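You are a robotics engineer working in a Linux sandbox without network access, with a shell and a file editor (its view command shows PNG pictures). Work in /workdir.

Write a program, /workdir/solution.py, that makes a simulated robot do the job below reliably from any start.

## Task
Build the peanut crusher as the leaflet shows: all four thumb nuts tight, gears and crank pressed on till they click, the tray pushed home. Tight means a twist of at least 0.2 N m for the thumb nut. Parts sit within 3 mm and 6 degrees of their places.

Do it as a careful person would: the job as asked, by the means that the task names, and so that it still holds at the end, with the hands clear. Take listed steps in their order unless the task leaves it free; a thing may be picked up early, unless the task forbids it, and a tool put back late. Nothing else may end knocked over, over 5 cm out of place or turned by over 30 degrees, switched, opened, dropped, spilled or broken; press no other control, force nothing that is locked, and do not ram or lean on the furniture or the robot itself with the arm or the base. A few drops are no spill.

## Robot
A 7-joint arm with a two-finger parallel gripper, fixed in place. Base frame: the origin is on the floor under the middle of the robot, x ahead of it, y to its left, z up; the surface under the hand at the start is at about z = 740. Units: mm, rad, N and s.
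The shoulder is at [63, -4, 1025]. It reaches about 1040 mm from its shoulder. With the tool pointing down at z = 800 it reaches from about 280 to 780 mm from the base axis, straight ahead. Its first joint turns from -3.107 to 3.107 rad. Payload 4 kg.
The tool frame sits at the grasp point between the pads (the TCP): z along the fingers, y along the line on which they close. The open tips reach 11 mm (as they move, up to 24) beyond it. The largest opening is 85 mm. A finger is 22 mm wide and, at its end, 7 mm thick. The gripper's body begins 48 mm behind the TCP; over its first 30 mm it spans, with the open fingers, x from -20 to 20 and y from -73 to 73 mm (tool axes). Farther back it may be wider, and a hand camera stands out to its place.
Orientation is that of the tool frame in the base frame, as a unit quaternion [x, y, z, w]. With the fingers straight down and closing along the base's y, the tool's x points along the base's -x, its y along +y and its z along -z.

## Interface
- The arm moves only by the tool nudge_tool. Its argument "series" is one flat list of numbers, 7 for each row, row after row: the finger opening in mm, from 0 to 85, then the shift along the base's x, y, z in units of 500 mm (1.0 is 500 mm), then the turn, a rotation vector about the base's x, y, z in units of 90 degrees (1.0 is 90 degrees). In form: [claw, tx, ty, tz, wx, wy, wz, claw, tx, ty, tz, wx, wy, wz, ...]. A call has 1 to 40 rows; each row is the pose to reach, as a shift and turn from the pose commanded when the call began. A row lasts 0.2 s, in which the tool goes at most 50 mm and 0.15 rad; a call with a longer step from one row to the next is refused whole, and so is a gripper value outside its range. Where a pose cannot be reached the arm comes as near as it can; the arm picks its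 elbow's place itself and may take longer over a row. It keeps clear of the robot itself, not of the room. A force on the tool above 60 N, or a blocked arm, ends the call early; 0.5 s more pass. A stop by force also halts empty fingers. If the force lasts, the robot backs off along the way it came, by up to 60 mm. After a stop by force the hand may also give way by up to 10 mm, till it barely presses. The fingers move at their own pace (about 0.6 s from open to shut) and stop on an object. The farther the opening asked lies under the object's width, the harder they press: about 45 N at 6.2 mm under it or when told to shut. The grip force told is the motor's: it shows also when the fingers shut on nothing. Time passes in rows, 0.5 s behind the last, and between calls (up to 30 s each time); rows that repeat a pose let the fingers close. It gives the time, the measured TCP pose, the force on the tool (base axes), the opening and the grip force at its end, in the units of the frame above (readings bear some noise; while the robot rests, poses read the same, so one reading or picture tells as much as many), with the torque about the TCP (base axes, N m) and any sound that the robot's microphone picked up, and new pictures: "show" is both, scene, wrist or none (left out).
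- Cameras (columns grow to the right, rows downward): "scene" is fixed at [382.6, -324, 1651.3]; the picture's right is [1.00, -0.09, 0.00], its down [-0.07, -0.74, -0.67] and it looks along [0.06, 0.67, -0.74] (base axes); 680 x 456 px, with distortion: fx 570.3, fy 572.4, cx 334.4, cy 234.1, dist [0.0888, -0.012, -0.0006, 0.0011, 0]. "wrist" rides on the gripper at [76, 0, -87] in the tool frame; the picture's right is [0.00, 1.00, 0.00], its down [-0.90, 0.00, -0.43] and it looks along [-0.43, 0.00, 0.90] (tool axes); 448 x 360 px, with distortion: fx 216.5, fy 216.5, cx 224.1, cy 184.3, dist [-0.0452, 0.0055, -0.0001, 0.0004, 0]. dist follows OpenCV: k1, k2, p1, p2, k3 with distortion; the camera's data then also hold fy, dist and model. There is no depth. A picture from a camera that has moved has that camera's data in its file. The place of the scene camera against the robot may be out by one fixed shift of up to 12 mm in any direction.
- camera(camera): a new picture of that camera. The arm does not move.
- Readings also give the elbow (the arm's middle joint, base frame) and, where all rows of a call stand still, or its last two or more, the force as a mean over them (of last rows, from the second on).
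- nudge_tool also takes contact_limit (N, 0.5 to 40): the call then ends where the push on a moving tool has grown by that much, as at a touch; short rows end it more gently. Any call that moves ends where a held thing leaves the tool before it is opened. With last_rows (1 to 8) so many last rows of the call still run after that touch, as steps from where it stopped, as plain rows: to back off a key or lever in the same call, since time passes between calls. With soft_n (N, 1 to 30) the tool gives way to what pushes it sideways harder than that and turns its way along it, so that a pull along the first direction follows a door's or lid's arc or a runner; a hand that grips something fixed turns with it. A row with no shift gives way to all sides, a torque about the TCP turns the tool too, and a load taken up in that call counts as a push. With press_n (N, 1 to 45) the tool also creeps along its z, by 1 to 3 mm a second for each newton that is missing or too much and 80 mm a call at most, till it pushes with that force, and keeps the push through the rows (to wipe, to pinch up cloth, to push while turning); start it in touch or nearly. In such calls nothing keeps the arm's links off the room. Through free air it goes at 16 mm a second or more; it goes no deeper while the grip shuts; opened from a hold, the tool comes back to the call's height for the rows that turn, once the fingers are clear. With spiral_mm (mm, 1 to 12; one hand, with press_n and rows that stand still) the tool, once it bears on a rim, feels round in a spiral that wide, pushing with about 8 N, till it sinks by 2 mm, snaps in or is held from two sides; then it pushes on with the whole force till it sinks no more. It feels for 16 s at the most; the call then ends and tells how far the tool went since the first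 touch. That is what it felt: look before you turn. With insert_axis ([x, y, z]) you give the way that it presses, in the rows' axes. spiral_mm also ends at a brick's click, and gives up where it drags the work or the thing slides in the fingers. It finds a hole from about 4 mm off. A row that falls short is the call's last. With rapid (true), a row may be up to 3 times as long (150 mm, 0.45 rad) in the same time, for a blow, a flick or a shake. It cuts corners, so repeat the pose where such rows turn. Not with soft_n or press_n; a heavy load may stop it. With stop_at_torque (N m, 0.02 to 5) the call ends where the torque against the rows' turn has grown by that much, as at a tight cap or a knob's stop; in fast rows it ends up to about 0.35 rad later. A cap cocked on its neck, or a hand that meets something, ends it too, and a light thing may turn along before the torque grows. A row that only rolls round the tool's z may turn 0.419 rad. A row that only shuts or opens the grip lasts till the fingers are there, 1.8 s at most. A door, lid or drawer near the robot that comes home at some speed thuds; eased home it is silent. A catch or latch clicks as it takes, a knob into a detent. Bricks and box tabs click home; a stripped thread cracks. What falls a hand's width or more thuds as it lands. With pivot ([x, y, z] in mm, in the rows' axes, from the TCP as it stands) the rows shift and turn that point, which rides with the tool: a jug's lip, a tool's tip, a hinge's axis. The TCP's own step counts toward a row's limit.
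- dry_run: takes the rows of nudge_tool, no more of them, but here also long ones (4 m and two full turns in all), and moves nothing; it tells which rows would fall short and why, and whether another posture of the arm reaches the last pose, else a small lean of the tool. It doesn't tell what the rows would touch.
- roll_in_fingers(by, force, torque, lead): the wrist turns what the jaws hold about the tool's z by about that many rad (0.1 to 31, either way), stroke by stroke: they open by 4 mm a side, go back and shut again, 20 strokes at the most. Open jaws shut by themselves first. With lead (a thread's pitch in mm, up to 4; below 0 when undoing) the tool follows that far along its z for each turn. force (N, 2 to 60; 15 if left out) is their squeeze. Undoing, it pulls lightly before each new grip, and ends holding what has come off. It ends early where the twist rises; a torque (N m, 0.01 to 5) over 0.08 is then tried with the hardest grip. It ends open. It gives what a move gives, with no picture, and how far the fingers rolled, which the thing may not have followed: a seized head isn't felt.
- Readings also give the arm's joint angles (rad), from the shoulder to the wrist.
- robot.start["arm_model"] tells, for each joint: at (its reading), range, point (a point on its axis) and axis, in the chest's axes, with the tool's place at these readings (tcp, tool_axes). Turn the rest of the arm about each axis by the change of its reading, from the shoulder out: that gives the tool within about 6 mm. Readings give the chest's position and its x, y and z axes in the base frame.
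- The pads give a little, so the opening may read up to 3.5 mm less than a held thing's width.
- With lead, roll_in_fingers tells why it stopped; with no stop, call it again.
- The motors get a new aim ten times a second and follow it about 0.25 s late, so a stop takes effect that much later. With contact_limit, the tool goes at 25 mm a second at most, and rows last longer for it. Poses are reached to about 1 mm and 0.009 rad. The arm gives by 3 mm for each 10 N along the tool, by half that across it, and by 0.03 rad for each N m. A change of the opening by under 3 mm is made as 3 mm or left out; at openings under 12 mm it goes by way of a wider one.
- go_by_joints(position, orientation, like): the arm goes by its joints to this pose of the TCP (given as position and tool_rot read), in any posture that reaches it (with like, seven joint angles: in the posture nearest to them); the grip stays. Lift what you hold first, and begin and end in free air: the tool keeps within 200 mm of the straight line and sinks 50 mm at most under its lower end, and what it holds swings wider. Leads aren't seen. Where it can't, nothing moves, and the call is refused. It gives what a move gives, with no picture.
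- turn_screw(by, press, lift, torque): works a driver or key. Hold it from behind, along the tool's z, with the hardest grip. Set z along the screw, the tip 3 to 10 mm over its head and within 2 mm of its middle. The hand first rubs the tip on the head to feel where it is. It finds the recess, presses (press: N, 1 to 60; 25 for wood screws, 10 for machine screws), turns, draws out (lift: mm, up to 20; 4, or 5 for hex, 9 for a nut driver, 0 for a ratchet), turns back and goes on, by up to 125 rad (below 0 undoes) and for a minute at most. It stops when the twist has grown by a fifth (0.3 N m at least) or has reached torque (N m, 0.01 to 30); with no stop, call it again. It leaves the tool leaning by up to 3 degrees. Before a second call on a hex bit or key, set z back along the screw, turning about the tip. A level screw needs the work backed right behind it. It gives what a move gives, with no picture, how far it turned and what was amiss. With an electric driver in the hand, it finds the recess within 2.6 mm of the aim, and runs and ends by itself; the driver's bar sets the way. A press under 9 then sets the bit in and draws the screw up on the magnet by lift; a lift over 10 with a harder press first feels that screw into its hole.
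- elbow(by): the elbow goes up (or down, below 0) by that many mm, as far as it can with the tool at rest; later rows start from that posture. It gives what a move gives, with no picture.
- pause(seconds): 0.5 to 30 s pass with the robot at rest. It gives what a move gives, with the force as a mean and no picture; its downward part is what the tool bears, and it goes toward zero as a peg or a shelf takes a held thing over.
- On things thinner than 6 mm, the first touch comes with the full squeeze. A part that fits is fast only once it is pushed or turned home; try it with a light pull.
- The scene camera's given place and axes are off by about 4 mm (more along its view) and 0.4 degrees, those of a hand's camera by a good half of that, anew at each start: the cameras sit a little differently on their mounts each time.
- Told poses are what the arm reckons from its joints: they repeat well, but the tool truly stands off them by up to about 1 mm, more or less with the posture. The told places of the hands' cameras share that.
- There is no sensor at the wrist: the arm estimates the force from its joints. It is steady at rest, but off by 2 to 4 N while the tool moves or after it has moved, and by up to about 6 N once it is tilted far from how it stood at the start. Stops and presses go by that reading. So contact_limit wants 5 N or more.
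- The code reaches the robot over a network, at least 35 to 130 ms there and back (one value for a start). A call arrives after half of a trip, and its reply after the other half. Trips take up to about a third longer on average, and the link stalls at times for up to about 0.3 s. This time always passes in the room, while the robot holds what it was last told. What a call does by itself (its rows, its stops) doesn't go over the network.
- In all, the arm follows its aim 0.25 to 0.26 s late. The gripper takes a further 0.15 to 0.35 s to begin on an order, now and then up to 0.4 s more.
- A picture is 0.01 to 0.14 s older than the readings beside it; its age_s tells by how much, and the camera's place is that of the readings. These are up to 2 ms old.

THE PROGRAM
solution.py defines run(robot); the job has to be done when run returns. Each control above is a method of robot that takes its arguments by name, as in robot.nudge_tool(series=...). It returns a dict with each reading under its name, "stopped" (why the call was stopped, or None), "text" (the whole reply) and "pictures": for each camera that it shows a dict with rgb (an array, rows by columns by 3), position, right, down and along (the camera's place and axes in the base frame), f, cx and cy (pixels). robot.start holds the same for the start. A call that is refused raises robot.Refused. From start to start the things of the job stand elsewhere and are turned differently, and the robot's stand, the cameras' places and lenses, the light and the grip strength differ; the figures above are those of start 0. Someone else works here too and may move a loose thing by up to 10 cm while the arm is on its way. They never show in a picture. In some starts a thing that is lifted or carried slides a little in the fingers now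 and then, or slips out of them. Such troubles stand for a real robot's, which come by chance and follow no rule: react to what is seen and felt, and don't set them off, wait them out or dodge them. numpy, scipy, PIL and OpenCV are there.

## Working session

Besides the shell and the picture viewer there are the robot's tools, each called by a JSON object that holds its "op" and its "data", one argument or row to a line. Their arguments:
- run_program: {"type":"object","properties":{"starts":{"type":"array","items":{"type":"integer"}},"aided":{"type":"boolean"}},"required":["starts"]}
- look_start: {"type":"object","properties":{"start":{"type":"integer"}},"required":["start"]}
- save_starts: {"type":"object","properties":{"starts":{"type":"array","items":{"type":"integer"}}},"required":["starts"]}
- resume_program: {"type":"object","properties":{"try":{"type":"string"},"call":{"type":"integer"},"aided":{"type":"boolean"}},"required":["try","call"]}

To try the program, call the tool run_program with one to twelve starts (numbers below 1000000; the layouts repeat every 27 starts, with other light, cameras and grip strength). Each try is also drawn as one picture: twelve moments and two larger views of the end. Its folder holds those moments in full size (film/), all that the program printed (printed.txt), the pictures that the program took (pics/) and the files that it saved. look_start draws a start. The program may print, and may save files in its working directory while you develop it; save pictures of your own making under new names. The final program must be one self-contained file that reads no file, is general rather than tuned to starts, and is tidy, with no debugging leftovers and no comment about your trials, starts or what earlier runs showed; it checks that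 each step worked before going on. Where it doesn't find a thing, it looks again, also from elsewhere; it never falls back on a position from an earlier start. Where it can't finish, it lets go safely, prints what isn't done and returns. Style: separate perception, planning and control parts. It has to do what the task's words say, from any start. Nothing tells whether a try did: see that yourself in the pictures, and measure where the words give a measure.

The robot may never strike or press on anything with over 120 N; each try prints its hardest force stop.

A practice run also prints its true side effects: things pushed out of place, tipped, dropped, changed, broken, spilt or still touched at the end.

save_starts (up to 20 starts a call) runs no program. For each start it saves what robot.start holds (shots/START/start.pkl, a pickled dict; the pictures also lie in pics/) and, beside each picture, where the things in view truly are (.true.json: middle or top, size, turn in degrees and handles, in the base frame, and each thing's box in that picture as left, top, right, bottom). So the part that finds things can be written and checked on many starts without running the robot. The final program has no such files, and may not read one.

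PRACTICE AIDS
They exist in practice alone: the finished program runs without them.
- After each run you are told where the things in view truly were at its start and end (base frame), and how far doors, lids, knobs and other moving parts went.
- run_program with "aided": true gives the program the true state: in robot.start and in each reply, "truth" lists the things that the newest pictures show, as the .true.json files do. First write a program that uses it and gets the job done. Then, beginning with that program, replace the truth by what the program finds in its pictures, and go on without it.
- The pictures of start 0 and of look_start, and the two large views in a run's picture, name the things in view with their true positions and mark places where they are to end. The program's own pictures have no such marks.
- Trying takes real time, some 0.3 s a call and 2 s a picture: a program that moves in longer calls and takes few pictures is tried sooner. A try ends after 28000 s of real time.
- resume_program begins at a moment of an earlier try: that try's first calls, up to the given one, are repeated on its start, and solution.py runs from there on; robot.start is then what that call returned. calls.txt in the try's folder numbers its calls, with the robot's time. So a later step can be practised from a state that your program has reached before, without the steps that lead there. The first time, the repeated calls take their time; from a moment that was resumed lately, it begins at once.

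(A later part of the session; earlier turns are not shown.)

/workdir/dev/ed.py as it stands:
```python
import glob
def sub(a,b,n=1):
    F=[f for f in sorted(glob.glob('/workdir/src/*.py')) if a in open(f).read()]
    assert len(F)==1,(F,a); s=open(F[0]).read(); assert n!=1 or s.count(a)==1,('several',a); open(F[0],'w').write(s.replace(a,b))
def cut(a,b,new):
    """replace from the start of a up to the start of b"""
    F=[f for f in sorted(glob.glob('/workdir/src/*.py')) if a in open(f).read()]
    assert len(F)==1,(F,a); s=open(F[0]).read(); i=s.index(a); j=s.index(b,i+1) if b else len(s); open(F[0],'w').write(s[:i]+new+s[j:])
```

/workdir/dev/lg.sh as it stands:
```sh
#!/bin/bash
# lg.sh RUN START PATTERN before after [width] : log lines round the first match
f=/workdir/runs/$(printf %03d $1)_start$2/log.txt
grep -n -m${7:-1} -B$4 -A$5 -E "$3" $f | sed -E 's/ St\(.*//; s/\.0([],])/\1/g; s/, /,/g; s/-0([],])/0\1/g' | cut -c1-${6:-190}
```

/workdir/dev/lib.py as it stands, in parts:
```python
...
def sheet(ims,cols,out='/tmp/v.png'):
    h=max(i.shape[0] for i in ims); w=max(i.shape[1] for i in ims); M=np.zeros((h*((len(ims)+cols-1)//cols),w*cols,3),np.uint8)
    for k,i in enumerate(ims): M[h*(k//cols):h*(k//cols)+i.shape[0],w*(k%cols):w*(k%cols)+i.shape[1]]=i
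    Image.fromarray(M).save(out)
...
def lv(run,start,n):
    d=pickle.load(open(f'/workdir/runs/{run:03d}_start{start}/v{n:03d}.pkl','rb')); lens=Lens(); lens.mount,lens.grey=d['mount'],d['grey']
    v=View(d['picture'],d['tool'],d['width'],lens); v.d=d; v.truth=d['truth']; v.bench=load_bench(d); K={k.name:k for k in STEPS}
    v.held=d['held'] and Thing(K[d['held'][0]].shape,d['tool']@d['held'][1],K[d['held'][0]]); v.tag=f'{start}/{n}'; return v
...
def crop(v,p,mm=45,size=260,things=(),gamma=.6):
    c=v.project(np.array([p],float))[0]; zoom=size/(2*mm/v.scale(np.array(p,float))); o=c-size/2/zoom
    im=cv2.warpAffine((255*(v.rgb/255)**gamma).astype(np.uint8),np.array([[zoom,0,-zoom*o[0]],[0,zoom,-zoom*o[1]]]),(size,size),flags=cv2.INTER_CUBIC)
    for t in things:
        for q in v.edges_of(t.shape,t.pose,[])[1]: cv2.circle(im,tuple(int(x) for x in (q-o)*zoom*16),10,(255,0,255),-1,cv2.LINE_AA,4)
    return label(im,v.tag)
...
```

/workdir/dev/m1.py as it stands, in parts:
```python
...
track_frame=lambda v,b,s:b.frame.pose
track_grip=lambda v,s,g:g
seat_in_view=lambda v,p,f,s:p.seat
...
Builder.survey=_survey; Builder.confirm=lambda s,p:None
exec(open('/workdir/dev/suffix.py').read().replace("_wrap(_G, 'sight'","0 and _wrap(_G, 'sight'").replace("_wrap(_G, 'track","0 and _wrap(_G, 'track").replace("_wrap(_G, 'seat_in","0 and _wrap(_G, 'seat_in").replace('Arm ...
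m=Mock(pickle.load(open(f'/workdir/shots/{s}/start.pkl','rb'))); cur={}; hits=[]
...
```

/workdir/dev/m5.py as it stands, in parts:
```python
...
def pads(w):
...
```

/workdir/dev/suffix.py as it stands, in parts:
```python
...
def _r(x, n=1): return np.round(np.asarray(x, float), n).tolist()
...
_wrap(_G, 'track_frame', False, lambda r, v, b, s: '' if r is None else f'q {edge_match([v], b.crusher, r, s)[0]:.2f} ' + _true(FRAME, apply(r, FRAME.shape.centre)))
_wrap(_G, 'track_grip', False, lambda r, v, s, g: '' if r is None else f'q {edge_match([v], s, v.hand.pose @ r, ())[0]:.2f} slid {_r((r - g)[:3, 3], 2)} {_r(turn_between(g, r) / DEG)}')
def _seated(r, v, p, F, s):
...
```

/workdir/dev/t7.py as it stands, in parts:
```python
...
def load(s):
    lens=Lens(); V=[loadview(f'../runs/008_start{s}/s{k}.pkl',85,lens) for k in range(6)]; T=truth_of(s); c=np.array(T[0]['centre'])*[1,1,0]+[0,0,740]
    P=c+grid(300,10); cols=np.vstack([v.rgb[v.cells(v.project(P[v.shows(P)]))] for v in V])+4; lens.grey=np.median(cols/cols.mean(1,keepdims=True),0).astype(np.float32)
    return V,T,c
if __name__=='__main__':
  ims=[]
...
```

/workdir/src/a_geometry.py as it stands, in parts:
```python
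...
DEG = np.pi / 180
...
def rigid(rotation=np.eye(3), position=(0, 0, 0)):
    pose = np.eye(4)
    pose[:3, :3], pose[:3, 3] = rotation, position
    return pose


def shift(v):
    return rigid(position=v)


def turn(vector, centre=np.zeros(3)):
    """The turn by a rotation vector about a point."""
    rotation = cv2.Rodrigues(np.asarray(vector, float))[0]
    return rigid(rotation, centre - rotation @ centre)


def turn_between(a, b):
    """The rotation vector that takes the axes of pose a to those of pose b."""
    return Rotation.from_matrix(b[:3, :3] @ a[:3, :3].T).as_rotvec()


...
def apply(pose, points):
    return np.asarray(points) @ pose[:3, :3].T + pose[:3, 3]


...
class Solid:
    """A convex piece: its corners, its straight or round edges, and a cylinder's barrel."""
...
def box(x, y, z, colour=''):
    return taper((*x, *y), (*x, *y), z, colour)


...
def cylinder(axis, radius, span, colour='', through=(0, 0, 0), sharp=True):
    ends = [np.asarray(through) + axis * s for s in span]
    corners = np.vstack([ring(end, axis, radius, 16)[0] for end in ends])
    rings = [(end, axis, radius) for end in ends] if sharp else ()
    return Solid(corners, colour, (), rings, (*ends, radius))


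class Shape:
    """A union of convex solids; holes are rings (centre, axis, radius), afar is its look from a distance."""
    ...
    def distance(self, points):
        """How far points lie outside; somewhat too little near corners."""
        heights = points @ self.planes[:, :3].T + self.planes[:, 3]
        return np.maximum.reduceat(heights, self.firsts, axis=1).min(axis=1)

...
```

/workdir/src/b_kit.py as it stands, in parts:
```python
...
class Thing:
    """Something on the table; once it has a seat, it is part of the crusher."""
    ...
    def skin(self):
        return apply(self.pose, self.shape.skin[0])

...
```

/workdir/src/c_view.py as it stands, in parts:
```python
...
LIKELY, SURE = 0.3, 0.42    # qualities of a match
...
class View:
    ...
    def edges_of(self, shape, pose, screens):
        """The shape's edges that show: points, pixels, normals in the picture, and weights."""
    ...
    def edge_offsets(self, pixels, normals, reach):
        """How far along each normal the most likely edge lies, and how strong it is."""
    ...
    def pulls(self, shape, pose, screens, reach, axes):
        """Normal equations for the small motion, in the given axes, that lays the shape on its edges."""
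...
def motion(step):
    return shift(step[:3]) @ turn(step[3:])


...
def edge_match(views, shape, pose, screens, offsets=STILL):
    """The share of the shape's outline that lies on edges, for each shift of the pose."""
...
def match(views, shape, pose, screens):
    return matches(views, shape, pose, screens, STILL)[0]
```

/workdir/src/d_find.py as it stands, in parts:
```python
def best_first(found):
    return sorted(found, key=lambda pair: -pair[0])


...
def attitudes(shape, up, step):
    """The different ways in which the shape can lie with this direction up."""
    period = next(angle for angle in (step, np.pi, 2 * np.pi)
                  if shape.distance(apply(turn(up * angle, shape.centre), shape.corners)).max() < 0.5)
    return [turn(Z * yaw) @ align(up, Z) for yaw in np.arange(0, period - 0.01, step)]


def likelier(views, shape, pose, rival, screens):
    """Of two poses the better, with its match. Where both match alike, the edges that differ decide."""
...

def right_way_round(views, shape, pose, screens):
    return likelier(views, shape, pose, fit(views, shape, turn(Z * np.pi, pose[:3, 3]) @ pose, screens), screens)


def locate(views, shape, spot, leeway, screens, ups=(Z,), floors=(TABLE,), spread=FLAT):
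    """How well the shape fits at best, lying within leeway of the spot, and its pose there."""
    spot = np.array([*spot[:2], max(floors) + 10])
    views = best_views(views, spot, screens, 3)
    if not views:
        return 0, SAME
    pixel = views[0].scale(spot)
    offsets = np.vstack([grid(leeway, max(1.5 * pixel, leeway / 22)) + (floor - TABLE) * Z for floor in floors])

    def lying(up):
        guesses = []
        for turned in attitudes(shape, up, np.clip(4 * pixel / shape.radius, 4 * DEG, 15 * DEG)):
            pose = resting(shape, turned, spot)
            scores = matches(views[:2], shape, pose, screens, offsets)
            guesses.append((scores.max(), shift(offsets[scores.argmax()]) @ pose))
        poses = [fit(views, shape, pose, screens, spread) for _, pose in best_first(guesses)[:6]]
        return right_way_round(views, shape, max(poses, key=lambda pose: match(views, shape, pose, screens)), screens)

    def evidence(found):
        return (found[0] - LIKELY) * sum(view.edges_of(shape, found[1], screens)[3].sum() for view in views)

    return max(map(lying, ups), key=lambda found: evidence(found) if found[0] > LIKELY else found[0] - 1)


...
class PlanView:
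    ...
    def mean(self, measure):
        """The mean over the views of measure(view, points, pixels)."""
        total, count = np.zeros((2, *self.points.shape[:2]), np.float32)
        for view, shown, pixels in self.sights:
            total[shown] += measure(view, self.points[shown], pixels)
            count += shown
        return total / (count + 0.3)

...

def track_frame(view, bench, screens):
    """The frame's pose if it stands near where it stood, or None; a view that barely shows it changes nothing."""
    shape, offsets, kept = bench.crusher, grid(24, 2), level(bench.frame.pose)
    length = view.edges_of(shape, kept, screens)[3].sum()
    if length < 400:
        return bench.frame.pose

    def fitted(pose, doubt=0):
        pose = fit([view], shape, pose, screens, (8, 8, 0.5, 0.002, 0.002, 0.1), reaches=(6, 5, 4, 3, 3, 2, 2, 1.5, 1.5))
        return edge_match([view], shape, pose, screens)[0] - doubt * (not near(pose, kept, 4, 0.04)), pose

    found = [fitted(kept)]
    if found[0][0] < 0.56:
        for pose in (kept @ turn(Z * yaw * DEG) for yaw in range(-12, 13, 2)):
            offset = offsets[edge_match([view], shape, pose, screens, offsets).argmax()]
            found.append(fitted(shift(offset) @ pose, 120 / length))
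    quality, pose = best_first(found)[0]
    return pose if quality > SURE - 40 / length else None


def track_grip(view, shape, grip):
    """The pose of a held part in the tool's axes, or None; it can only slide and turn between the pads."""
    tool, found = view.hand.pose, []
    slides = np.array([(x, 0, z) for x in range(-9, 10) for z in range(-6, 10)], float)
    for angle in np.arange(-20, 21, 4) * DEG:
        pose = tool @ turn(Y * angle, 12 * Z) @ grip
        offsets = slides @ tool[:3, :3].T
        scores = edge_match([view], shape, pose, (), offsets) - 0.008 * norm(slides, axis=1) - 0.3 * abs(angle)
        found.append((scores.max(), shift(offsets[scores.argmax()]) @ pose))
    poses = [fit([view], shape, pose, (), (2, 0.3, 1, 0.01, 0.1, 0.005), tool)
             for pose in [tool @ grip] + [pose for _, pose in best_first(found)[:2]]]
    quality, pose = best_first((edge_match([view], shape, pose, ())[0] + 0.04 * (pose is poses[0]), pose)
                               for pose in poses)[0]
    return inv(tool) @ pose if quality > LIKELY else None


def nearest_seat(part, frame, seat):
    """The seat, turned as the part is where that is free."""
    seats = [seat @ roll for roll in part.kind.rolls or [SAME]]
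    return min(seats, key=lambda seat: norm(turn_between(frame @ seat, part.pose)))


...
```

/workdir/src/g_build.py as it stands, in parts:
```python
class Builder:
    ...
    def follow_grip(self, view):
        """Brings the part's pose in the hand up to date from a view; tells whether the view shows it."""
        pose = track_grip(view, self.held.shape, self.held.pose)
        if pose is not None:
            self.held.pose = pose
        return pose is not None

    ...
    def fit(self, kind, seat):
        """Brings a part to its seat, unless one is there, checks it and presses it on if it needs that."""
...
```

View /tmp/v.png

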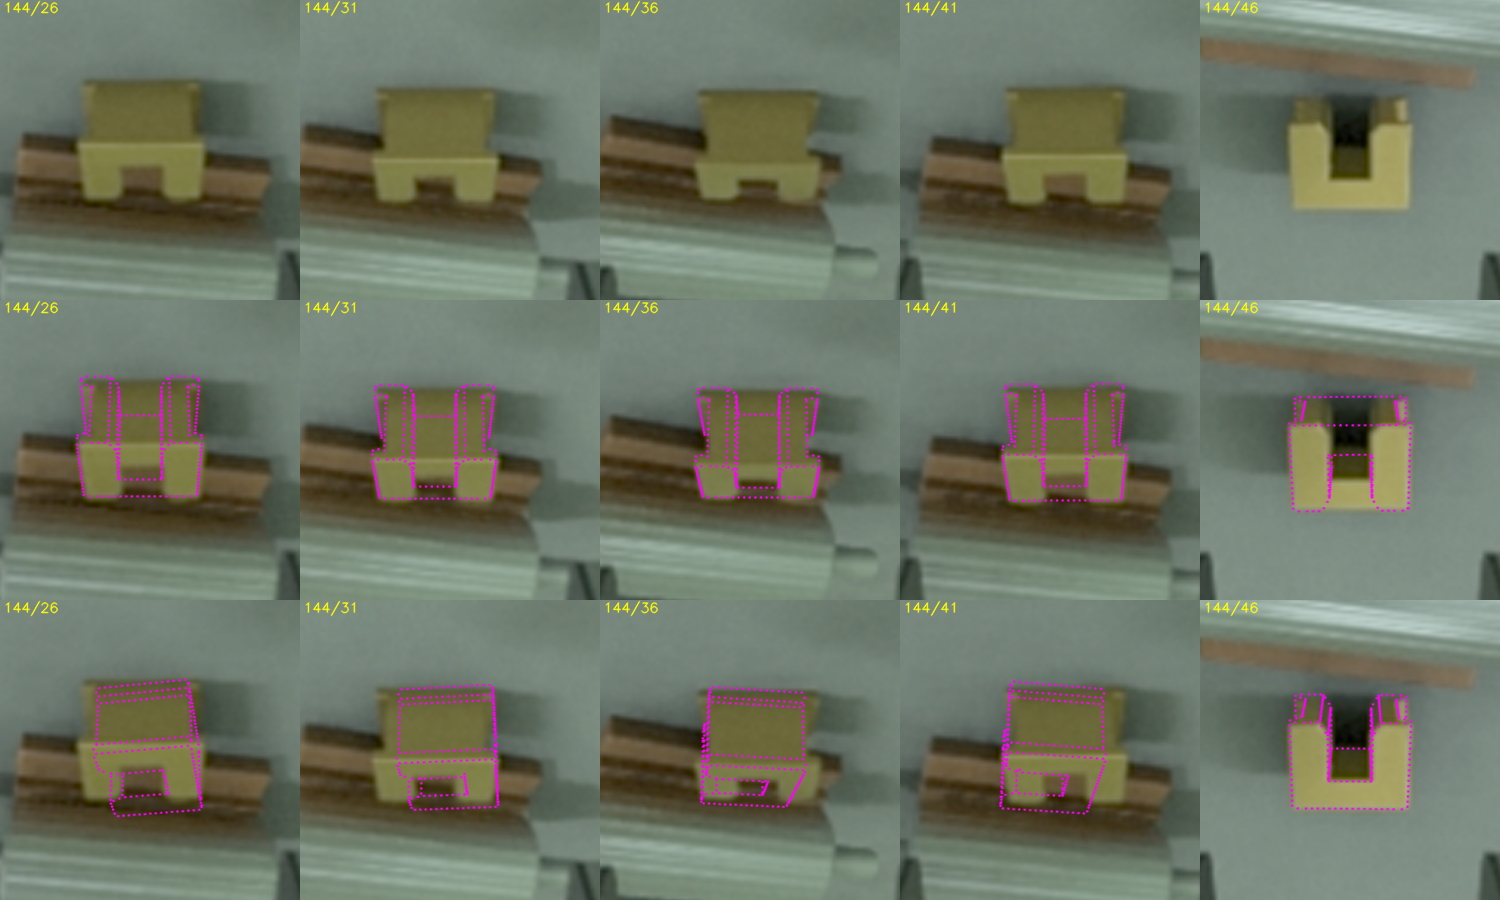

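```bash
cd /workdir/dev && for p in "139 nut.was.missed" "142 gear.was.missed" ; do set -- $p; ./lg.sh 30 $1 "$2" 11 0 170 | grep -v JOINTS;  ./lg.sh 30 $1 "$2" 0 25 170 | grep -E "locate_fallen"; echo; done; ./lg.sh 30 139 "does not show" 12 24 170 | grep -v JOINTS; ./lg.sh 30 148 "is out of reach" 8 6 170
```

```text
377-   view 41
378-   < sight [618.4,405,740.2,-0.4,0,0] (0.2s) q 0.73 moved [-0.6,0.5,-0.1] TRUE [618,405,747] yaw -15.0 err [0.4,0,0.7]
379-  < approach Move(thumb nut@[618.4,405,740.2,-0.4,0,0]
380-  > close_on thumb nut@[618.4,405,740.2,-0.4,0,0]
381-   #212 t616 3r o42 d[-0.7,0.4,-40.1] err[0,0.2,-0.1]  p[618.4,405.2,798.2] F[-1.1,-0.2,-3.7] w42.9 q[0.6,1.2,0,0.7,0,1.3,-0.9]
382-   #213 t618 5r o42 d[0,0,-30] err[0.1,0.4,-0.2] {'contact_limit': 10} p[618.5,405.4,768.1] F[-2.2,-1.2,-1] w42.9 q[0.6,1.2,0,0.7,0,1.3,-0.9]
383-   #214 t619 4r o17 d[0,0,0] err[0.2,-0.1,-0.3]  p[618.7,405,768] F[-1.9,0.7,-1.3] w17.9 q[0.6,1.2,0,0.7,0,1.2,-0.9]
384-   #215 t621 4r o42 d[0,0,0] err[0.2,-0.1,-0.2]  p[618.7,405,768] F[-1.9,0.6,-1.3] w42.9 q[0.6,1.2,0,0.7,0,1.2,-0.9]
385-   #216 t623 5r o42 d[0,0.1,69.8] err[-0.1,-0.1,0.3]  p[618.5,405.1,838.3] F[-4.4,-1.2,-1.1] w42.9 q[0.6,1.1,0,0.6,0,1.4,-0.9]
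386-  < close_on False (0.0s) 
387: ! take Setback the thumb nut was missed
404- < locate_fallen [0.81,[652.1,476.3,740.3,0.4,0,0.1]] (1.0s) 

505-   #290 t1224 4r o60 d[-0.1,-0.1,-83.8] err[0.1,-0.3,0]  p[714.8,35.4,834.2] F[-0.9,-0.1,-1.2] w60.8 q[0.1,1,0,0.9,0,1.2,-0.6]
506-   view 53
507-   < sight [714.4,35.7,745.9,70.6,0,0] (1.4s) q 0.47 moved [-0.4,0,0] 
508-  < approach Move(large blue gear@[714.4,35.7,745.9,70.6,0,0]
509-  > close_on large blue gear@[714.4,35.7,745.9,70.6,0,0]
510-   #292 t1227 4r o60 d[-0.4,0.1,-40] err[-0.2,0.2,0.1]  p[714.1,35.9,794.3] F[-0.9,-0.8,-0.7] w60.8 q[0.1,1.1,0,0.9,0,1.2,-0.7]
511-   #293 t1229 5r o60 d[0.1,0,-30] err[-0.1,0.1,-0.2] {'contact_limit': 10} p[714.3,35.8,764] F[-1.6,-1.2,-0.6] w60.8 q[0.1,1.1,0,0.9,0,1.1,-0.7]
512-   #294 t1231 4r o36 d[0,0,0] err[0,0.1,-0.1]  p[714.3,35.8,764.1] F[-1.7,-1.2,-0.6] w36.0 q[0.1,1.1,0,0.9,0,1.1,-0.7]
513-   #295 t1233 4r o60 d[0,0,0] err[0,0,-0.1]  p[714.3,35.8,764.1] F[-1.7,-1.2,-0.6] w60.8 q[0.1,1.1,0,0.9,0,1.1,-0.7]
514-   #296 t1234 5r o60 d[0,0,69.9] err[0.5,0.1,0.9]  p[714.8,35.9,835] F[-1.4,-0.8,-1.5] w60.8 q[0.1,1,0,0.9,0,1.2,-0.7]
515-  < close_on False (0.0s) 
516: ! take Setback the large blue gear was missed
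532- < locate_fallen [0.54,[728.9,-21.6,746.7,22.1,0,0]] (1.8s) 

606-  < close_on True (0.0s) 
607-  #346 t1449 4r o36 d[0,0,30] err[0.2,-0.1,0.3]  p[640.7,-44.1,794.8] F[-2.8,0.1,-2.3] w42.9 q[-0.1,0.9,0,1.3,0,0.9,-1.2]
608- < take Move(large blue gear@[640.5,-44,746.2,17.6,0,0]
609- > insert
610-  #347 t1451 5r o36 d[0.1,-0.1,102.2] err[0,0.4,0.5]  p[640.7,-43.7,897.2] F[-2.3,-1.5,-2.6] w42.9 q[-0.1,0.8,0,1.2,0,1.2,-1.2]
615-  #352 t1460 5r o36 d[0.1,0.1,-99.2] err[0.3,0.9,-0.6]  p[441.6,-15.5,840.4] F[-5.3,1.2,2.1] w42.1 q[-1.1,1.3,-0.2,2.2,-1.3,1.3,-1.3]
616-   view 66
617-   < track_grip None (0.1s) 
618:  ! aim Setback the large blue gear does not show in the fingers
619- ! insert Setback the large blue gear does not show in the fingers
620-! fit Setback the large blue gear does not show in the fingers
621-> put_down
622- #354 t1462 5r o36 d[0.2,0.7,101.2] err[-0.1,0.5,0.2]  p[441.5,-15,942.3] F[-5.5,0.3,-0.5] w42.1 q[-1.1,1,-0.2,2.3,-1.3,1.3,-1.5]
627- #359 t1472 5r o36 d[0.1,0,-97.5] err[0.3,-0.1,0]  p[640.8,-44.1,794.5] F[-3.8,1.8,-0.2] w42.1 q[-0.1,0.9,0,1.3,0,0.9,-1.2]
628- view 67
629- < track_grip None (0.1s) 
630- #361 t1474 8r o36 d[-0.1,0.1,-34.2] err[-0.2,0.5,3.6] {'contact_limit': 6} p[640.3,-43.4,763.9] F[-3.4,0.3,1.2] w42.1 q[-0.1,0.9,0,1.3,0,0.9,-1.2] STOP stopped in ro
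631- #362 t1476 4r o60 d[0,0,0] err[0.1,0,0]  p[640.4,-43.4,763.9] F[-3.3,0.3,0.8] w61.2 q[-0.1,0.9,0,1.3,0,0.9,-1.2]
632- #363 t1478 5r o60 d[0.4,-0.1,70] err[0.7,-0.5,0.2]  p[641.4,-44,834.1] F[-3.6,-0.7,-1.2] w61.2 q[-0.1,0.8,0,1.3,0,1,-1.2]
633-> fit large blue gear [72.5,18.7,101,0,90,0]
634- > take large blue gear@[640.2,-43.4,746.2,-162.4,0,0]
635-   #364 t1479 2r o60 d[-0.6,0.1,0.5] err[0.2,0,0.3]  p[640.4,-43.4,834.8] F[-3.5,-0.4,-0.8] w61.2 q[-0.1,0.8,0,1.3,0,1,-1.2]
636-   view 68
637-   < sight [640.6,-43.6,746.1,9.1,0,0] (0.6s) q 0.56 moved [0.4,-0.2,-0.1] 
638-  < approach Move(large blue gear@[640.6,-43.6,746.1,9.1,0,0]
639-  > close_on large blue gear@[640.6,-43.6,746.1,9.1,0,0]
640-   #366 t1481 4r o60 d[0.3,-0.2,-40.2] err[0.1,0.2,0]  p[640.7,-43.5,794.4] F[-3.1,0.4,-2.6] w61.2 q[-0.1,0.9,0,1.3,0,0.9,-1]
641-   #367 t1483 5r o60 d[0,0,-30] err[0.2,0.2,0.1] {'contact_limit': 10} p[640.8,-43.4,764.5] F[-4,-0.1,-0.6] w61.2 q[-0.1,0.9,0,1.3,0,0.9,-1]
642-   #368 t1485 4r o36 d[0,0,0] err[0.2,0.2,0]  p[640.8,-43.4,764.4] F[-4,-0.4,-0.9] w41.7 q[-0.1,0.9,0,1.3,0,0.9,-1]
518-  < seat_in_view [-50.5,-48,124,0,0,0] (0.0s) q 0.80 off [0.2,-0.2,0.4] [-1.5,1.3,0] TRUE [431,329,871] yaw -8.0 err [0.5,0.5,1.1]
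519-> fit small white gear [72.5,-18.7,101,0,90,0]
520- > take small white gear@[590.4,327.6,746.3,134.9,0,0]
521-   #287 t1226 4r o46 d[0,0,0] err[0,-0.1,0.3]  p[429.4,330,964.1] F[-0.8,-1,1] w46.8 q[0.9,0.5,0.3,1.5,-0.1,1.2,-1.4]
522-   #288 t1232 JOINTS err[0.9,0.2,-0.1] dq0.27  p[591.3,327.8,941.2] F[-0.2,-0.9,2.5] w46.8 q[0.5,0.8,0,0.9,0,1.4,0.4]
523-   #289 t1233 5r o46 d[-0.2,0,-105.1] err[0.3,0.2,0.5]  p[590.7,327.8,836.6] F[0,-1.6,2.1] w46.8 q[0.5,0.9,0,1.1,0,1.1,0.4]
524-   view 54
525-   < sight [590,327.5,746.2,141.4,0,0] (1.2s) q 0.47 moved [-0.4,-0.1,-0.1] TRUE [590,327,746] yaw -82.0 err [-0.1,0.6,0.2]
526:  ! approach Setback the small white gear is out of reach
527- ! take Setback the small white gear is out of reach
528-! fit Setback the small white gear is out of reach
529-> fit small white gear [72.5,-18.7,101,0,90,0]
530- > set_aside small white gear@[590,327.5,746.2,141.4,0,0]
531-  < plan_shift Move(small white gear@[590,327.5,746.2,141.4,0,0]
532-  > take small white gear@[590,327.5,746.2,141.4,0,0]
```

```bash
cd /workdir/dev && python3 - <<'EOF'
exec(open('lib.py').read())
import re
ims=[]
for s,n in ((139,66),(139,67)):
    v=lv(30,s,n); h=v.held; ims+=[crop(v,h.centre,35,300,x,gamma=.7) for x in ([],[h])]
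for s in (137,140,143,145):
    L=open(f'/workdir/runs/030_start{s}/log.txt').read().split('\n'); on=False
    for i,l in enumerate(L):
        if '> fit ' in l: on='gear' in l
        if on and 'track_grip' in l:
            v=lv(30,s,int(L[i-1].split()[-1])); h=v.held; print(s,l[-75:]); ims+=[crop(v,h.centre,35,300,[h],gamma=.7)]
sheet(ims[:12],4)
EOF
```

```text
137 90.0, -0.1, -179.7] (0.1s) q 0.65 slid [-0.49, -0.34, 0.4] [0.1, 0.3, -0.0]
137 .9, -0.1, -179.5] (0.1s) q 0.70 slid [-0.55, -0.29, -0.26] [0.1, 0.5, -0.1]
140 , 90.0, -0.1, -179.2] (0.1s) q 0.27 slid [0.3, 0.14, -0.19] [0.1, 0.8, 0.0]
140 9.9, -0.0, -179.7] (0.2s) q 0.65 slid [-0.81, 0.29, -0.22] [0.0, 0.3, -0.1]
143 0.2, 0.3, -179.4] (0.1s) q 0.57 slid [-0.67, -0.11, -0.43] [-0.3, 0.6, 0.2]
143 0.0, 0.2, 179.8] (0.2s) q 0.67 slid [-0.95, 0.06, -0.27] [-0.2, -0.2, -0.0]
145 90.0, 0.0, -179.5] (0.1s) q 0.66 slid [-0.14, 0.13, 0.22] [-0.0, 0.5, -0.0]
145 0.0, 0.1, -179.7] (0.2s) q 0.67 slid [-0.65, -0.21, 0.52] [-0.1, 0.3, -0.0]
```

View /tmp/v.png

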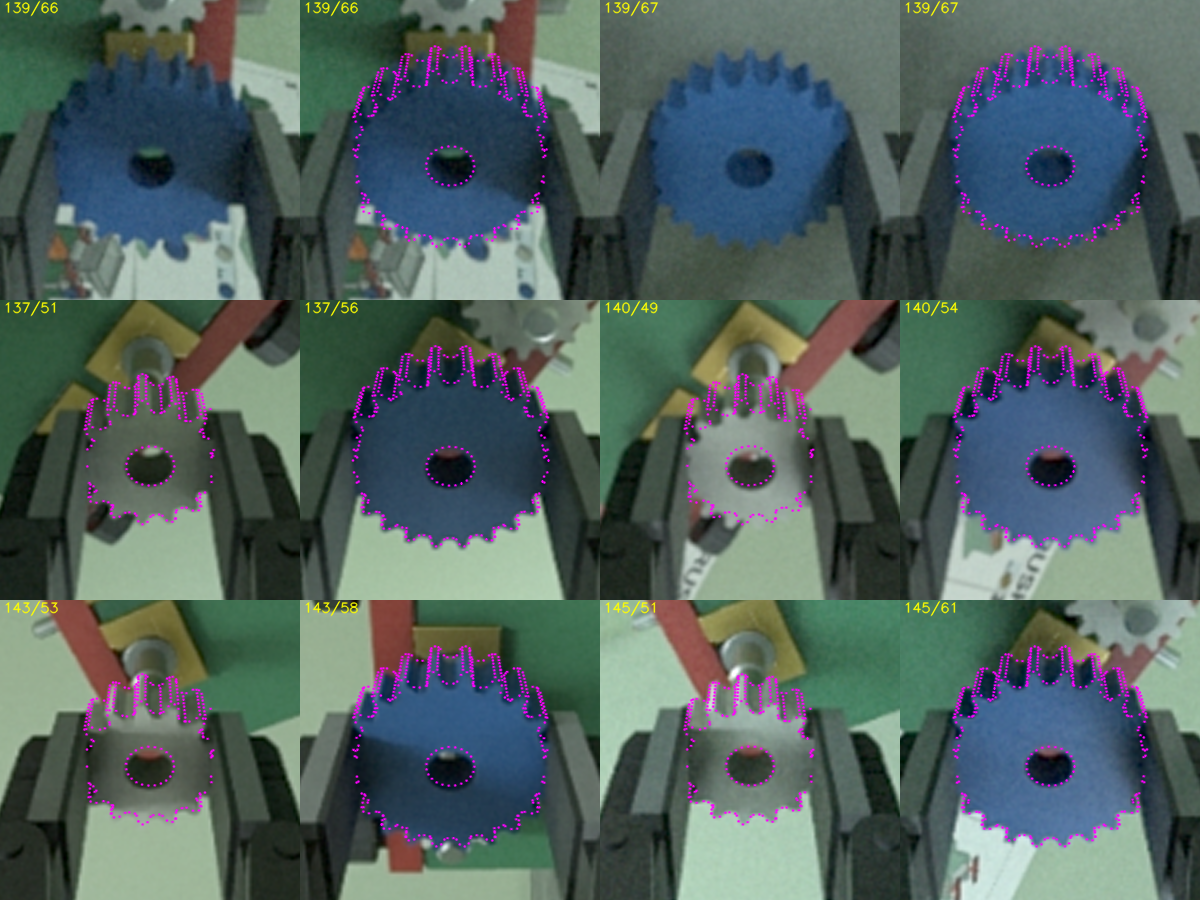

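```bash
cd /workdir/dev && grep -h "limit at 60" ../runs/030_start137/calls.txt | cut -c1-500; python3 - <<'EOF'
import re,glob,numpy as np
for f in sorted(glob.glob('/workdir/runs/0[23][078]_start*/log.txt')):
    L=open(f).read().split('\n'); out=[]
    for i,l in enumerate(L):
        if '> press' in l: out.append('|'+l.split('@')[0].split()[-2][:2])
        if "'rapid'" in l: out.append(('snap' if 'snap' in l else '-')+('!' if 'STOP' in l else ''))
        elif 'HEARD' in l and 'snap' in l: out.append('(snap %s)'%l.split()[0])
    print(f[14:26],' '.join(out))
EOF
grep -n "" ../runs/030_start137/calls.txt | sed -n 328,330p | cut -c1-400
```

```text
020_start114 
027_start118 
027_start124 |wh snap |bl snap (snap #337)
027_start125 |wh snap |bl snap (snap #367)
027_start126 |wh snap |bl snap (snap #402)
027_start127 |wh snap |bl snap (snap #326)
028_start128 |wh snap |bl snap (snap #353)
028_start129 |wh snap |bl snap (snap #356)
028_start130 |wh snap |bl snap (snap #383)
028_start131 
028_start132 |wh snap |bl snap (snap #348)
028_start133 |wh snap |bl snap (snap #353)
030_start137 |wh snap |bl snap! (snap #345)
030_start138 |wh snap |bl snap (snap #424)
030_start139 |wh snap |bl snap (snap #405)
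030_start140 |wh snap |bl snap (snap #321)
030_start141 |wh snap |bl snap (snap #438)
030_start142 |wh snap |bl snap (snap #404)
030_start143 |wh snap |bl snap (snap #370)
030_start144 |wh snap |bl snap (snap #532)
030_start145 |wh snap |bl snap (snap #358)
030_start146 |wh snap |bl snap (snap #750)
030_start147 |wh snap |bl snap (snap #362)
030_start148 |wh snap |bl snap! (snap #378)
328:328 1285.3 s nudge_tool
329:329 1285.4 s camera
330:330 1288.5 s nudge_tool
```

```bash
cd /workdir/dev && python3 - <<'EOF'
exec(open('lib.py').read())
import re
def P(l):
    p=eval(l[l.index('['):l.index(']')+1]); return rigid(Rotation.from_euler('ZYX',p[3:],degrees=True).as_matrix(),p[:3])
for f in sorted(glob.glob('/workdir/runs/0[23][08]_start1[2-4]*/log.txt')):
    L=open(f).read().split('\n'); on=False
    for i,l in enumerate(L):
        if '> fit ' in l: on='crank' in l
        if on and 'track_frame' in l and 'track_grip' in L[i-1]:
            prev=[P(x) for x in L[:i] if '< track_frame [' in x][-2:]; F=P(l); tip=np.array([94,-18.7,101.])
            g=eval(L[i-1].split('slid ')[1].replace('] [','],['))
            c=[x for x in L[i:i+9] if 'contact_limit' in x or 'press_n' in x]
            print(f[14:26],L[i-2].split()[-1],[apply(inv(p)@F,tip)-tip for p in prev][-1].round(1),'grip',g[0],g[1][1],'SPIRAL' if len(c)>1 else '', 'flip' if abs(P(L[i-1])[2,2]+1)<.2 else '')
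EOF
```

```text
028_start128 63 [-3.   0.3  1.3] grip [-1.92, -0.01, 1.08] -4.4  flip
028_start129 63 [-2.2  1.8  1.6] grip [0.19, -0.14, -0.65] -1.0  flip
028_start130 70 [-1.8  2.  -0.6] grip [-0.81, 0.22, -1.06] -1.5 SPIRAL flip
028_start132 65 [-4.9  1.   0.4] grip [-2.44, -0.18, -0.45] 1.4  flip
028_start133 71 [-6.  -1.3  0.2] grip [-2.07, 0.05, -0.86] 0.3  flip
030_start137 61 [0. 0. 0.] grip [0.8, -0.27, -1.01] -1.2  flip
030_start138 67 [-2.1  1.   1. ] grip [-0.97, 0.21, -0.65] -6.3  flip
030_start138 76 [-1.1  0.4 -0.2] grip [0.16, -0.04, -1.2] -1.0  
030_start139 74 [ 0. -0.  0.] grip [-1.01, -0.26, -2.51] -2.6 SPIRAL flip
030_start140 59 [-0.  0.  0.] grip [-1.12, -0.09, -3.44] 0.1 SPIRAL flip
030_start141 78 [-3.4 -0.1  2.1] grip [-0.63, 0.15, 0.82] -3.5  flip
030_start142 64 [-0.  0.  0.] grip [-3.17, -0.04, 1.69] 6.0  flip
030_start142 75 [0. 0. 0.] grip [0.54, 0.03, -1.44] -1.0  flip
030_start143 65 [-1.7  0.5  1.1] grip [-1.81, -0.11, 0.96] -7.3  flip
030_start144 98 [ 0.  0. -0.] grip [-1.12, -0.2, -1.58] -1.2 SPIRAL flip
030_start145 66 [-1.  -1.2  1.5] grip [-0.6, 0.33, 1.14] -2.2 SPIRAL flip
030_start146 109 [0. 0. 0.] grip [0.14, -0.03, -1.34] -1.4  flip
030_start147 63 [-1.4  1.3  1.2] grip [-0.72, -0.05, -1.53] -2.9 SPIRAL flip
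030_start148 68 [0. 0. 0.] grip [-2.24, -0.18, -0.2] -0.4  flip
```

```bash
cd /workdir/dev && python3 - <<'EOF'
from ed import *
cut("def track_grip(","def nearest_seat",'''def track_grip(view, part):
    """The pose of a held part in the tool's axes, or None; it can slide, tilt and spin between the pads."""
    tool, shape, axle, found = view.hand.pose, part.shape, part.kind.axle, []
    slides = np.array([(x, 0, z) for x in range(-9, 10) for z in range(-6, 10)], float)
    grips, spread = [part.pose], np.array((2, 0.3, 1, 0.01, 0.1, 0.005))
    if axle is not None:
        grips = [part.pose @ turn(axle * angle) for angle in np.arange(-12, 13, 3) * DEG]
        spread[3:] += 0.1 * abs(part.pose[:3, :3] @ axle)
    for grip, angle in product(grips, np.arange(-20, 21, 4) * DEG):
        pose = tool @ turn(Y * angle, 12 * Z) @ grip
        offsets = slides @ tool[:3, :3].T
        scores = edge_match([view], shape, pose, (), offsets) - 0.008 * norm(slides, axis=1) - 0.3 * abs(angle)
        found.append((scores.max(), shift(offsets[scores.argmax()]) @ pose))
    poses = [fit([view], shape, pose, (), spread, tool)
             for pose in [tool @ part.pose] + [pose for _, pose in best_first(found)[:3]]]
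    quality, pose = best_first((edge_match([view], shape, pose, ())[0] + 0.04 * (pose is poses[0]), pose)
                               for pose in poses)[0]
    return inv(tool) @ pose if quality > LIKELY else None


''')
sub("track_grip(view, self.held.shape, self.held.pose)","track_grip(view, self.held)")
sub("if shape.distance(apply(turn(up * angle, shape.centre), shape.corners)).max() < 0.5)","if shape.distance(apply(turn(up * angle, shape.centre), shape.skin[0])).max() < 0.5)")
cut("def right_way_round","def locate(",'''def right_way_round(views, shape, pose, screens):
    """The pose, or the one a half turn from it about the shape's origin or its middle, with its match."""
    for pivot in (np.zeros(3), shape.centre):
        rival = fit(views, shape, turn(Z * np.pi, apply(pose, pivot)) @ pose, screens)
        quality, pose = likelier(views, shape, pose, rival, screens)
    return quality, pose


''')
s=open('suffix.py').read()
s=s.replace("lambda r, v, s, g: '' if r is None else f'q {edge_match([v], s, v.hand.pose @ r, ())[0]:.2f} slid {_r((r - g)[:3, 3], 2)} {_r(turn_between(g, r) / DEG)}')","lambda r, v, p: '' if r is None else f'q {edge_match([v], p.shape, v.hand.pose @ r, ())[0]:.2f} slid {_r((r - p.pose)[:3, 3], 2)} {_r(turn_between(p.pose, r) / DEG)}')")
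open('suffix.py','w').write(s)
s=open('m1.py').read().replace("track_grip=lambda v,s,g:g","track_grip=lambda v,p:p.pose"); open('m1.py','w').write(s)
EOF
cat > tg.py <<'EOF'
exec(open('lib.py').read())
C=[(28,128,63),(28,129,63),(28,130,70),(28,132,65),(28,133,71),(30,137,61),(30,138,67),(30,138,76),(30,139,74),(30,140,59),(30,141,78),(30,142,64),(30,142,75),(30,143,65),(30,144,98),(30,145,66),(30,146,109),(30,147,63),(30,148,68)]
def held(v): return Thing(v.held.shape,inv(v.hand.pose)@v.held.pose,v.held.kind)
if __name__=='__main__':
  for c in C+[(30,139,66),(30,140,49)]:
    v=lv(*c); h=held(v); t=time.time(); g=track_grip(v,h)
    print(c,'%.2f'%edge_match([v],h.shape,v.hand.pose@g,())[0],(g-h.pose)[:3,3],turn_between(h.pose,g)/DEG,'x%+d'%h.pose[0,0],'%.1fs'%(time.time()-t))
EOF
python3 tg.py
```

```text
(28, 128, 63) 0.69 [-2.43 -0.16  2.07] [-2.22 -3.87 -0.22] x+0 0.3s
(28, 129, 63) 0.63 [ 0.35 -0.04 -0.67] [ 0.94 -0.7   0.03] x+1 0.3s
(28, 130, 70) 0.71 [-0.8   0.15 -1.04] [-0.3  -1.6   0.02] x+0 0.3s
(28, 132, 65) 0.63 [-1.85 -0.13 -1.08] [0.35 1.76 0.05] x+1 0.2s
(28, 133, 71) 0.60 [-1.96 -0.06  0.05] [0.66 2.55 0.14] x+1 0.2s
(30, 137, 61) 0.63 [ 0.63 -0.27 -0.7 ] [ 1.5  -0.98 -0.07] x+0 0.2s
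(30, 138, 67) 0.64 [-1.43  0.15  1.29] [-2.99 -3.14 -0.11] x-1 0.2s
(30, 138, 76) 0.64 [-0.08 -0.04 -0.96] [-1.44 -1.37  0.24] x+0 0.2s
(30, 139, 74) 0.65 [-1.17 -0.23 -1.76] [ 1.21 -1.82  0.08] x+1 0.2s
(30, 140, 59) 0.65 [-1.29 -0.03 -1.08] [ 2.18 -0.14  0.21] x+0 0.2s
(30, 141, 78) 0.70 [-0.78  0.13  1.13] [-0.81 -3.65 -0.13] x-1 0.3s
(30, 142, 64) 0.62 [-3.24 -0.04  1.95] [ 1.91  5.06 -0.22] x+0 0.2s
(30, 142, 75) 0.60 [ 0.56  0.03 -1.49] [-0.29 -1.04  0.22] x+1 0.2s
(30, 143, 65) 0.69 [-1.64 -0.12  2.02] [-2.12 -4.66 -0.11] x-1 0.2s
(30, 144, 98) 0.64 [-1.19 -0.2  -1.49] [ 0.25 -1.17  0.3 ] x+1 0.2s
(30, 145, 66) 0.71 [-0.88  0.02  1.76] [-2.14 -2.47 -0.1 ] x-1 0.3s
(30, 146, 109) 0.65 [ 0.1  -0.02 -1.28] [ 0.35 -1.46  0.32] x+1 0.3s
(30, 147, 63) 0.74 [-1.38 -0.12  0.66] [-1.87 -3.8  -0.24] x+0 0.3s
(30, 148, 68) 0.61 [-2.22 -0.1  -0.07] [ 0.87 -0.45  0.02] x+1 0.2s
(30, 139, 66) 0.57 [-0.54  0.18 -0.22] [0.13 0.95 8.41] x+0 0.5s
(30, 140, 49) 0.64 [-1.19  0.26 -0.31] [ 0.13 -0.29 11.77] x+0 0.4s
```

```bash
cd /workdir/dev && grep -l '"crank"' ../shots/*/pics/*.true.json | head -2; python3 - <<'EOF'
import json,glob
for f in glob.glob('/workdir/shots/*/pics/*.true.json')[:200]:
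    d=json.load(open(f)); T=d if isinstance(d,list) else d.get('things',d)
    for t in T:
        if t['name']=='crank': print(t); raise SystemExit
EOF
cat > ck.py <<'EOF'
exec(open('tg.py').read().split("if __name__")[0])
V=[lv(*c) for c in C if c not in [(30,142,64),(28,133,71),(28,132,65)]]
def mk(p):
    solids=[cylinder(X,p['hr'],(0,p['hl'])),box((p['a0'],p['a1']),(6,p['ae']),(-p['aw'],p['aw'])),cylinder(X,p['r'],(p['h0'],p['h1']),'wood',(0,p['y'],0),sharp=False),Solid(cylinder(X,7,(5,p['h0']),through=(0,p['y'],0)).corners,'wood')]
    return Shape(solids,[((0,0,0),X,p['b']),((p['hl'],0,0),X,p['b']),((p['e'],p['y'],0),X,p['er'])],step=1.5)
p=dict(hr=10,hl=16,a0=0,a1=5,ae=66,aw=8,r=9.2,h0=12,h1=51,y=57,b=4.2,e=51.5,er=8.3)
def cost(shape,pose,v):
    pts,px,n,w=v.edges_of(shape,pose,()); o,s=v.edge_offsets(px,n,2); w=w*np.clip(s/(5*v.grain)-.6,0,1); return (w*np.exp(-.5*(o/.6)**2)).sum()/w.sum()
def fitp(v,shape,pose,spread):
    stiff,total=np.diag(1/np.square(spread)),np.zeros(6)
    for reach in (3,2.5,2,1.5):
        here=rigid(v.hand.pose[:3,:3],pose[:3,3]); A,b=v.pulls(shape,pose,(),reach,here); st=np.linalg.solve(A+stiff,b-stiff@total); pose,total=here@motion(st)@inv(here)@pose,total+st
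    return pose
S=(2,.3,.01,.1,.0005,.005)
poses=[fitp(v,mk(p),fitp(v,mk(p),v.held.pose,S),S) for v in V]
def f(p):
    sh=mk(p); return np.mean([cost(sh,fitp(v,sh,q,S),v) for v,q in zip(V,poses)])
best=f(p); print(best)
for step in (.6,.6,.3,.3,.15):
    for k in p:
        for d in (step,-step):
            while (c:=f(dict(p,**{k:p[k]+d})))>best+2e-4: best=c; p[k]+=d
    poses=[fitp(v,mk(p),q,S) for v,q in zip(V,poses)]
    print(round(best,3),{k:round(x,2) for k,x in p.items()},flush=True)
sh=mk(p)
for v,q in zip(V,poses):
    h=held(v); h.shape=sh; g=track_grip(v,h); print(v.tag,(inv(v.hand.pose)@q-h.pose)[:3,3],'|',(g-h.pose)[:3,3],turn_between(h.pose,g)/DEG,'%.2f'%edge_match([v],sh,v.hand.pose@g,())[0])
sheet([crop(v,apply(q,(15,28,0)),48,440,[Thing(sh,q)],gamma=.7) for v,q in list(zip(V,poses))[1:9]],4)
EOF
timeout 550 python3 ck.py
```

```text
../shots/2/pics/000_scene.true.json
../shots/2/pics/000_wrist.true.json
{'name': 'crank', 'centre': [721.0, -143.0, 750.0], 'size': [76.0, 20.0, 52.0], 'yaw': 78.0, 'tilt': 90, 'foot_top_z': [739.0, 760.0], 'box': [145, 218, 176, 242]}
0.6085201028989136
0.661 {'hr': 10.6, 'hl': 16, 'a0': 0, 'a1': 5, 'ae': 66.6, 'aw': 7.4, 'r': 9.2, 'h0': 12.6, 'h1': 51.6, 'y': 56.4, 'b': 3.6, 'e': 51.5, 'er': 8.3}
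0.696 {'hr': 10.6, 'hl': 16, 'a0': 0, 'a1': 5.6, 'ae': 66.0, 'aw': 7.4, 'r': 9.2, 'h0': 13.8, 'h1': 51.6, 'y': 56.4, 'b': 3.6, 'e': 51.5, 'er': 8.3}
0.713 {'hr': 10.6, 'hl': 16.3, 'a0': 0.3, 'a1': 5.6, 'ae': 66.0, 'aw': 7.4, 'r': 9.2, 'h0': 14.1, 'h1': 51.9, 'y': 56.4, 'b': 3.6, 'e': 51.5, 'er': 8.3}
0.719 {'hr': 10.6, 'hl': 16.3, 'a0': 0.3, 'a1': 5.6, 'ae': 66.0, 'aw': 7.4, 'r': 9.2, 'h0': 14.4, 'h1': 51.9, 'y': 56.4, 'b': 3.9, 'e': 51.5, 'er': 8.3}
0.73 {'hr': 10.6, 'hl': 16.15, 'a0': 0.15, 'a1': 5.45, 'ae': 66.0, 'aw': 7.4, 'r': 9.2, 'h0': 14.4, 'h1': 51.9, 'y': 56.4, 'b': 3.9, 'e': 51.5, 'er': 8.3}
128/63 [ 0.01  0.24 -0.  ] | [-3.16  0.06  2.15] [-0.15 -0.99 -0.02] 0.67
129/63 [ 0.39 -0.18 -0.  ] | [ 0.05 -0.29  0.41] [ 2.48 -0.05  0.09] 0.62
130/70 [0.54 0.93 0.  ] | [-0.21  0.29 -1.86] [-0.31 -0.11  0.05] 0.67
137/61 [ 0.7  -0.53  0.  ] | [ 0.51 -0.45  0.28] [ 2.86  0.12 -0.06] 0.61
138/67 [-0.25  0.92  0.  ] | [-1.15  0.36  0.9 ] [-2.75 -3.96 -0.19] 0.62
138/76 [-0.15 -0.21  0.  ] | [-1.49  0.23  0.29] [-2.33  1.6  -0.17] 0.65
139/74 [ 1.4  -0.68  0.  ] | [-4.06 -0.56  2.29] [3.18 3.27 0.42] 0.64
140/59 [1.31 0.23 0.  ] | [-6.99 -0.    4.32] [13.39 -3.84 -0.04] 0.63
141/78 [-0.23  0.74  0.  ] | [-1.12  0.39  1.12] [ 0.04 -3.31  0.05] 0.69
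142/75 [-0.06 -0.43 -0.  ] | [ 0.57 -0.28 -0.96] [ 0.76 -0.78  0.4 ] 0.62
143/65 [0.16 0.48 0.  ] | [-4.6   0.02  6.52] [-0.38 -3.54 -0.05] 0.68
144/98 [-1.8  -0.68  0.  ] | [-1.19 -0.48 -0.88] [ 1.36 -0.82  0.44] 0.62
145/66 [-0.85  0.07 -0.  ] | [-0.39  0.19 -0.5 ] [-0.65 -0.76 -0.26] 0.65
146/109 [-0.23 -0.3   0.  ] | [ 0.02 -0.39 -0.59] [ 1.43 -1.12  0.48] 0.63
147/63 [0.02 0.39 0.  ] | [-5.56 -0.    7.08] [ 0.26  1.24 -0.09] 0.69
148/68 [-1.58 -0.13  0.  ] | [-3.5  -0.59  1.34] [1.64 2.55 0.67] 0.62
```

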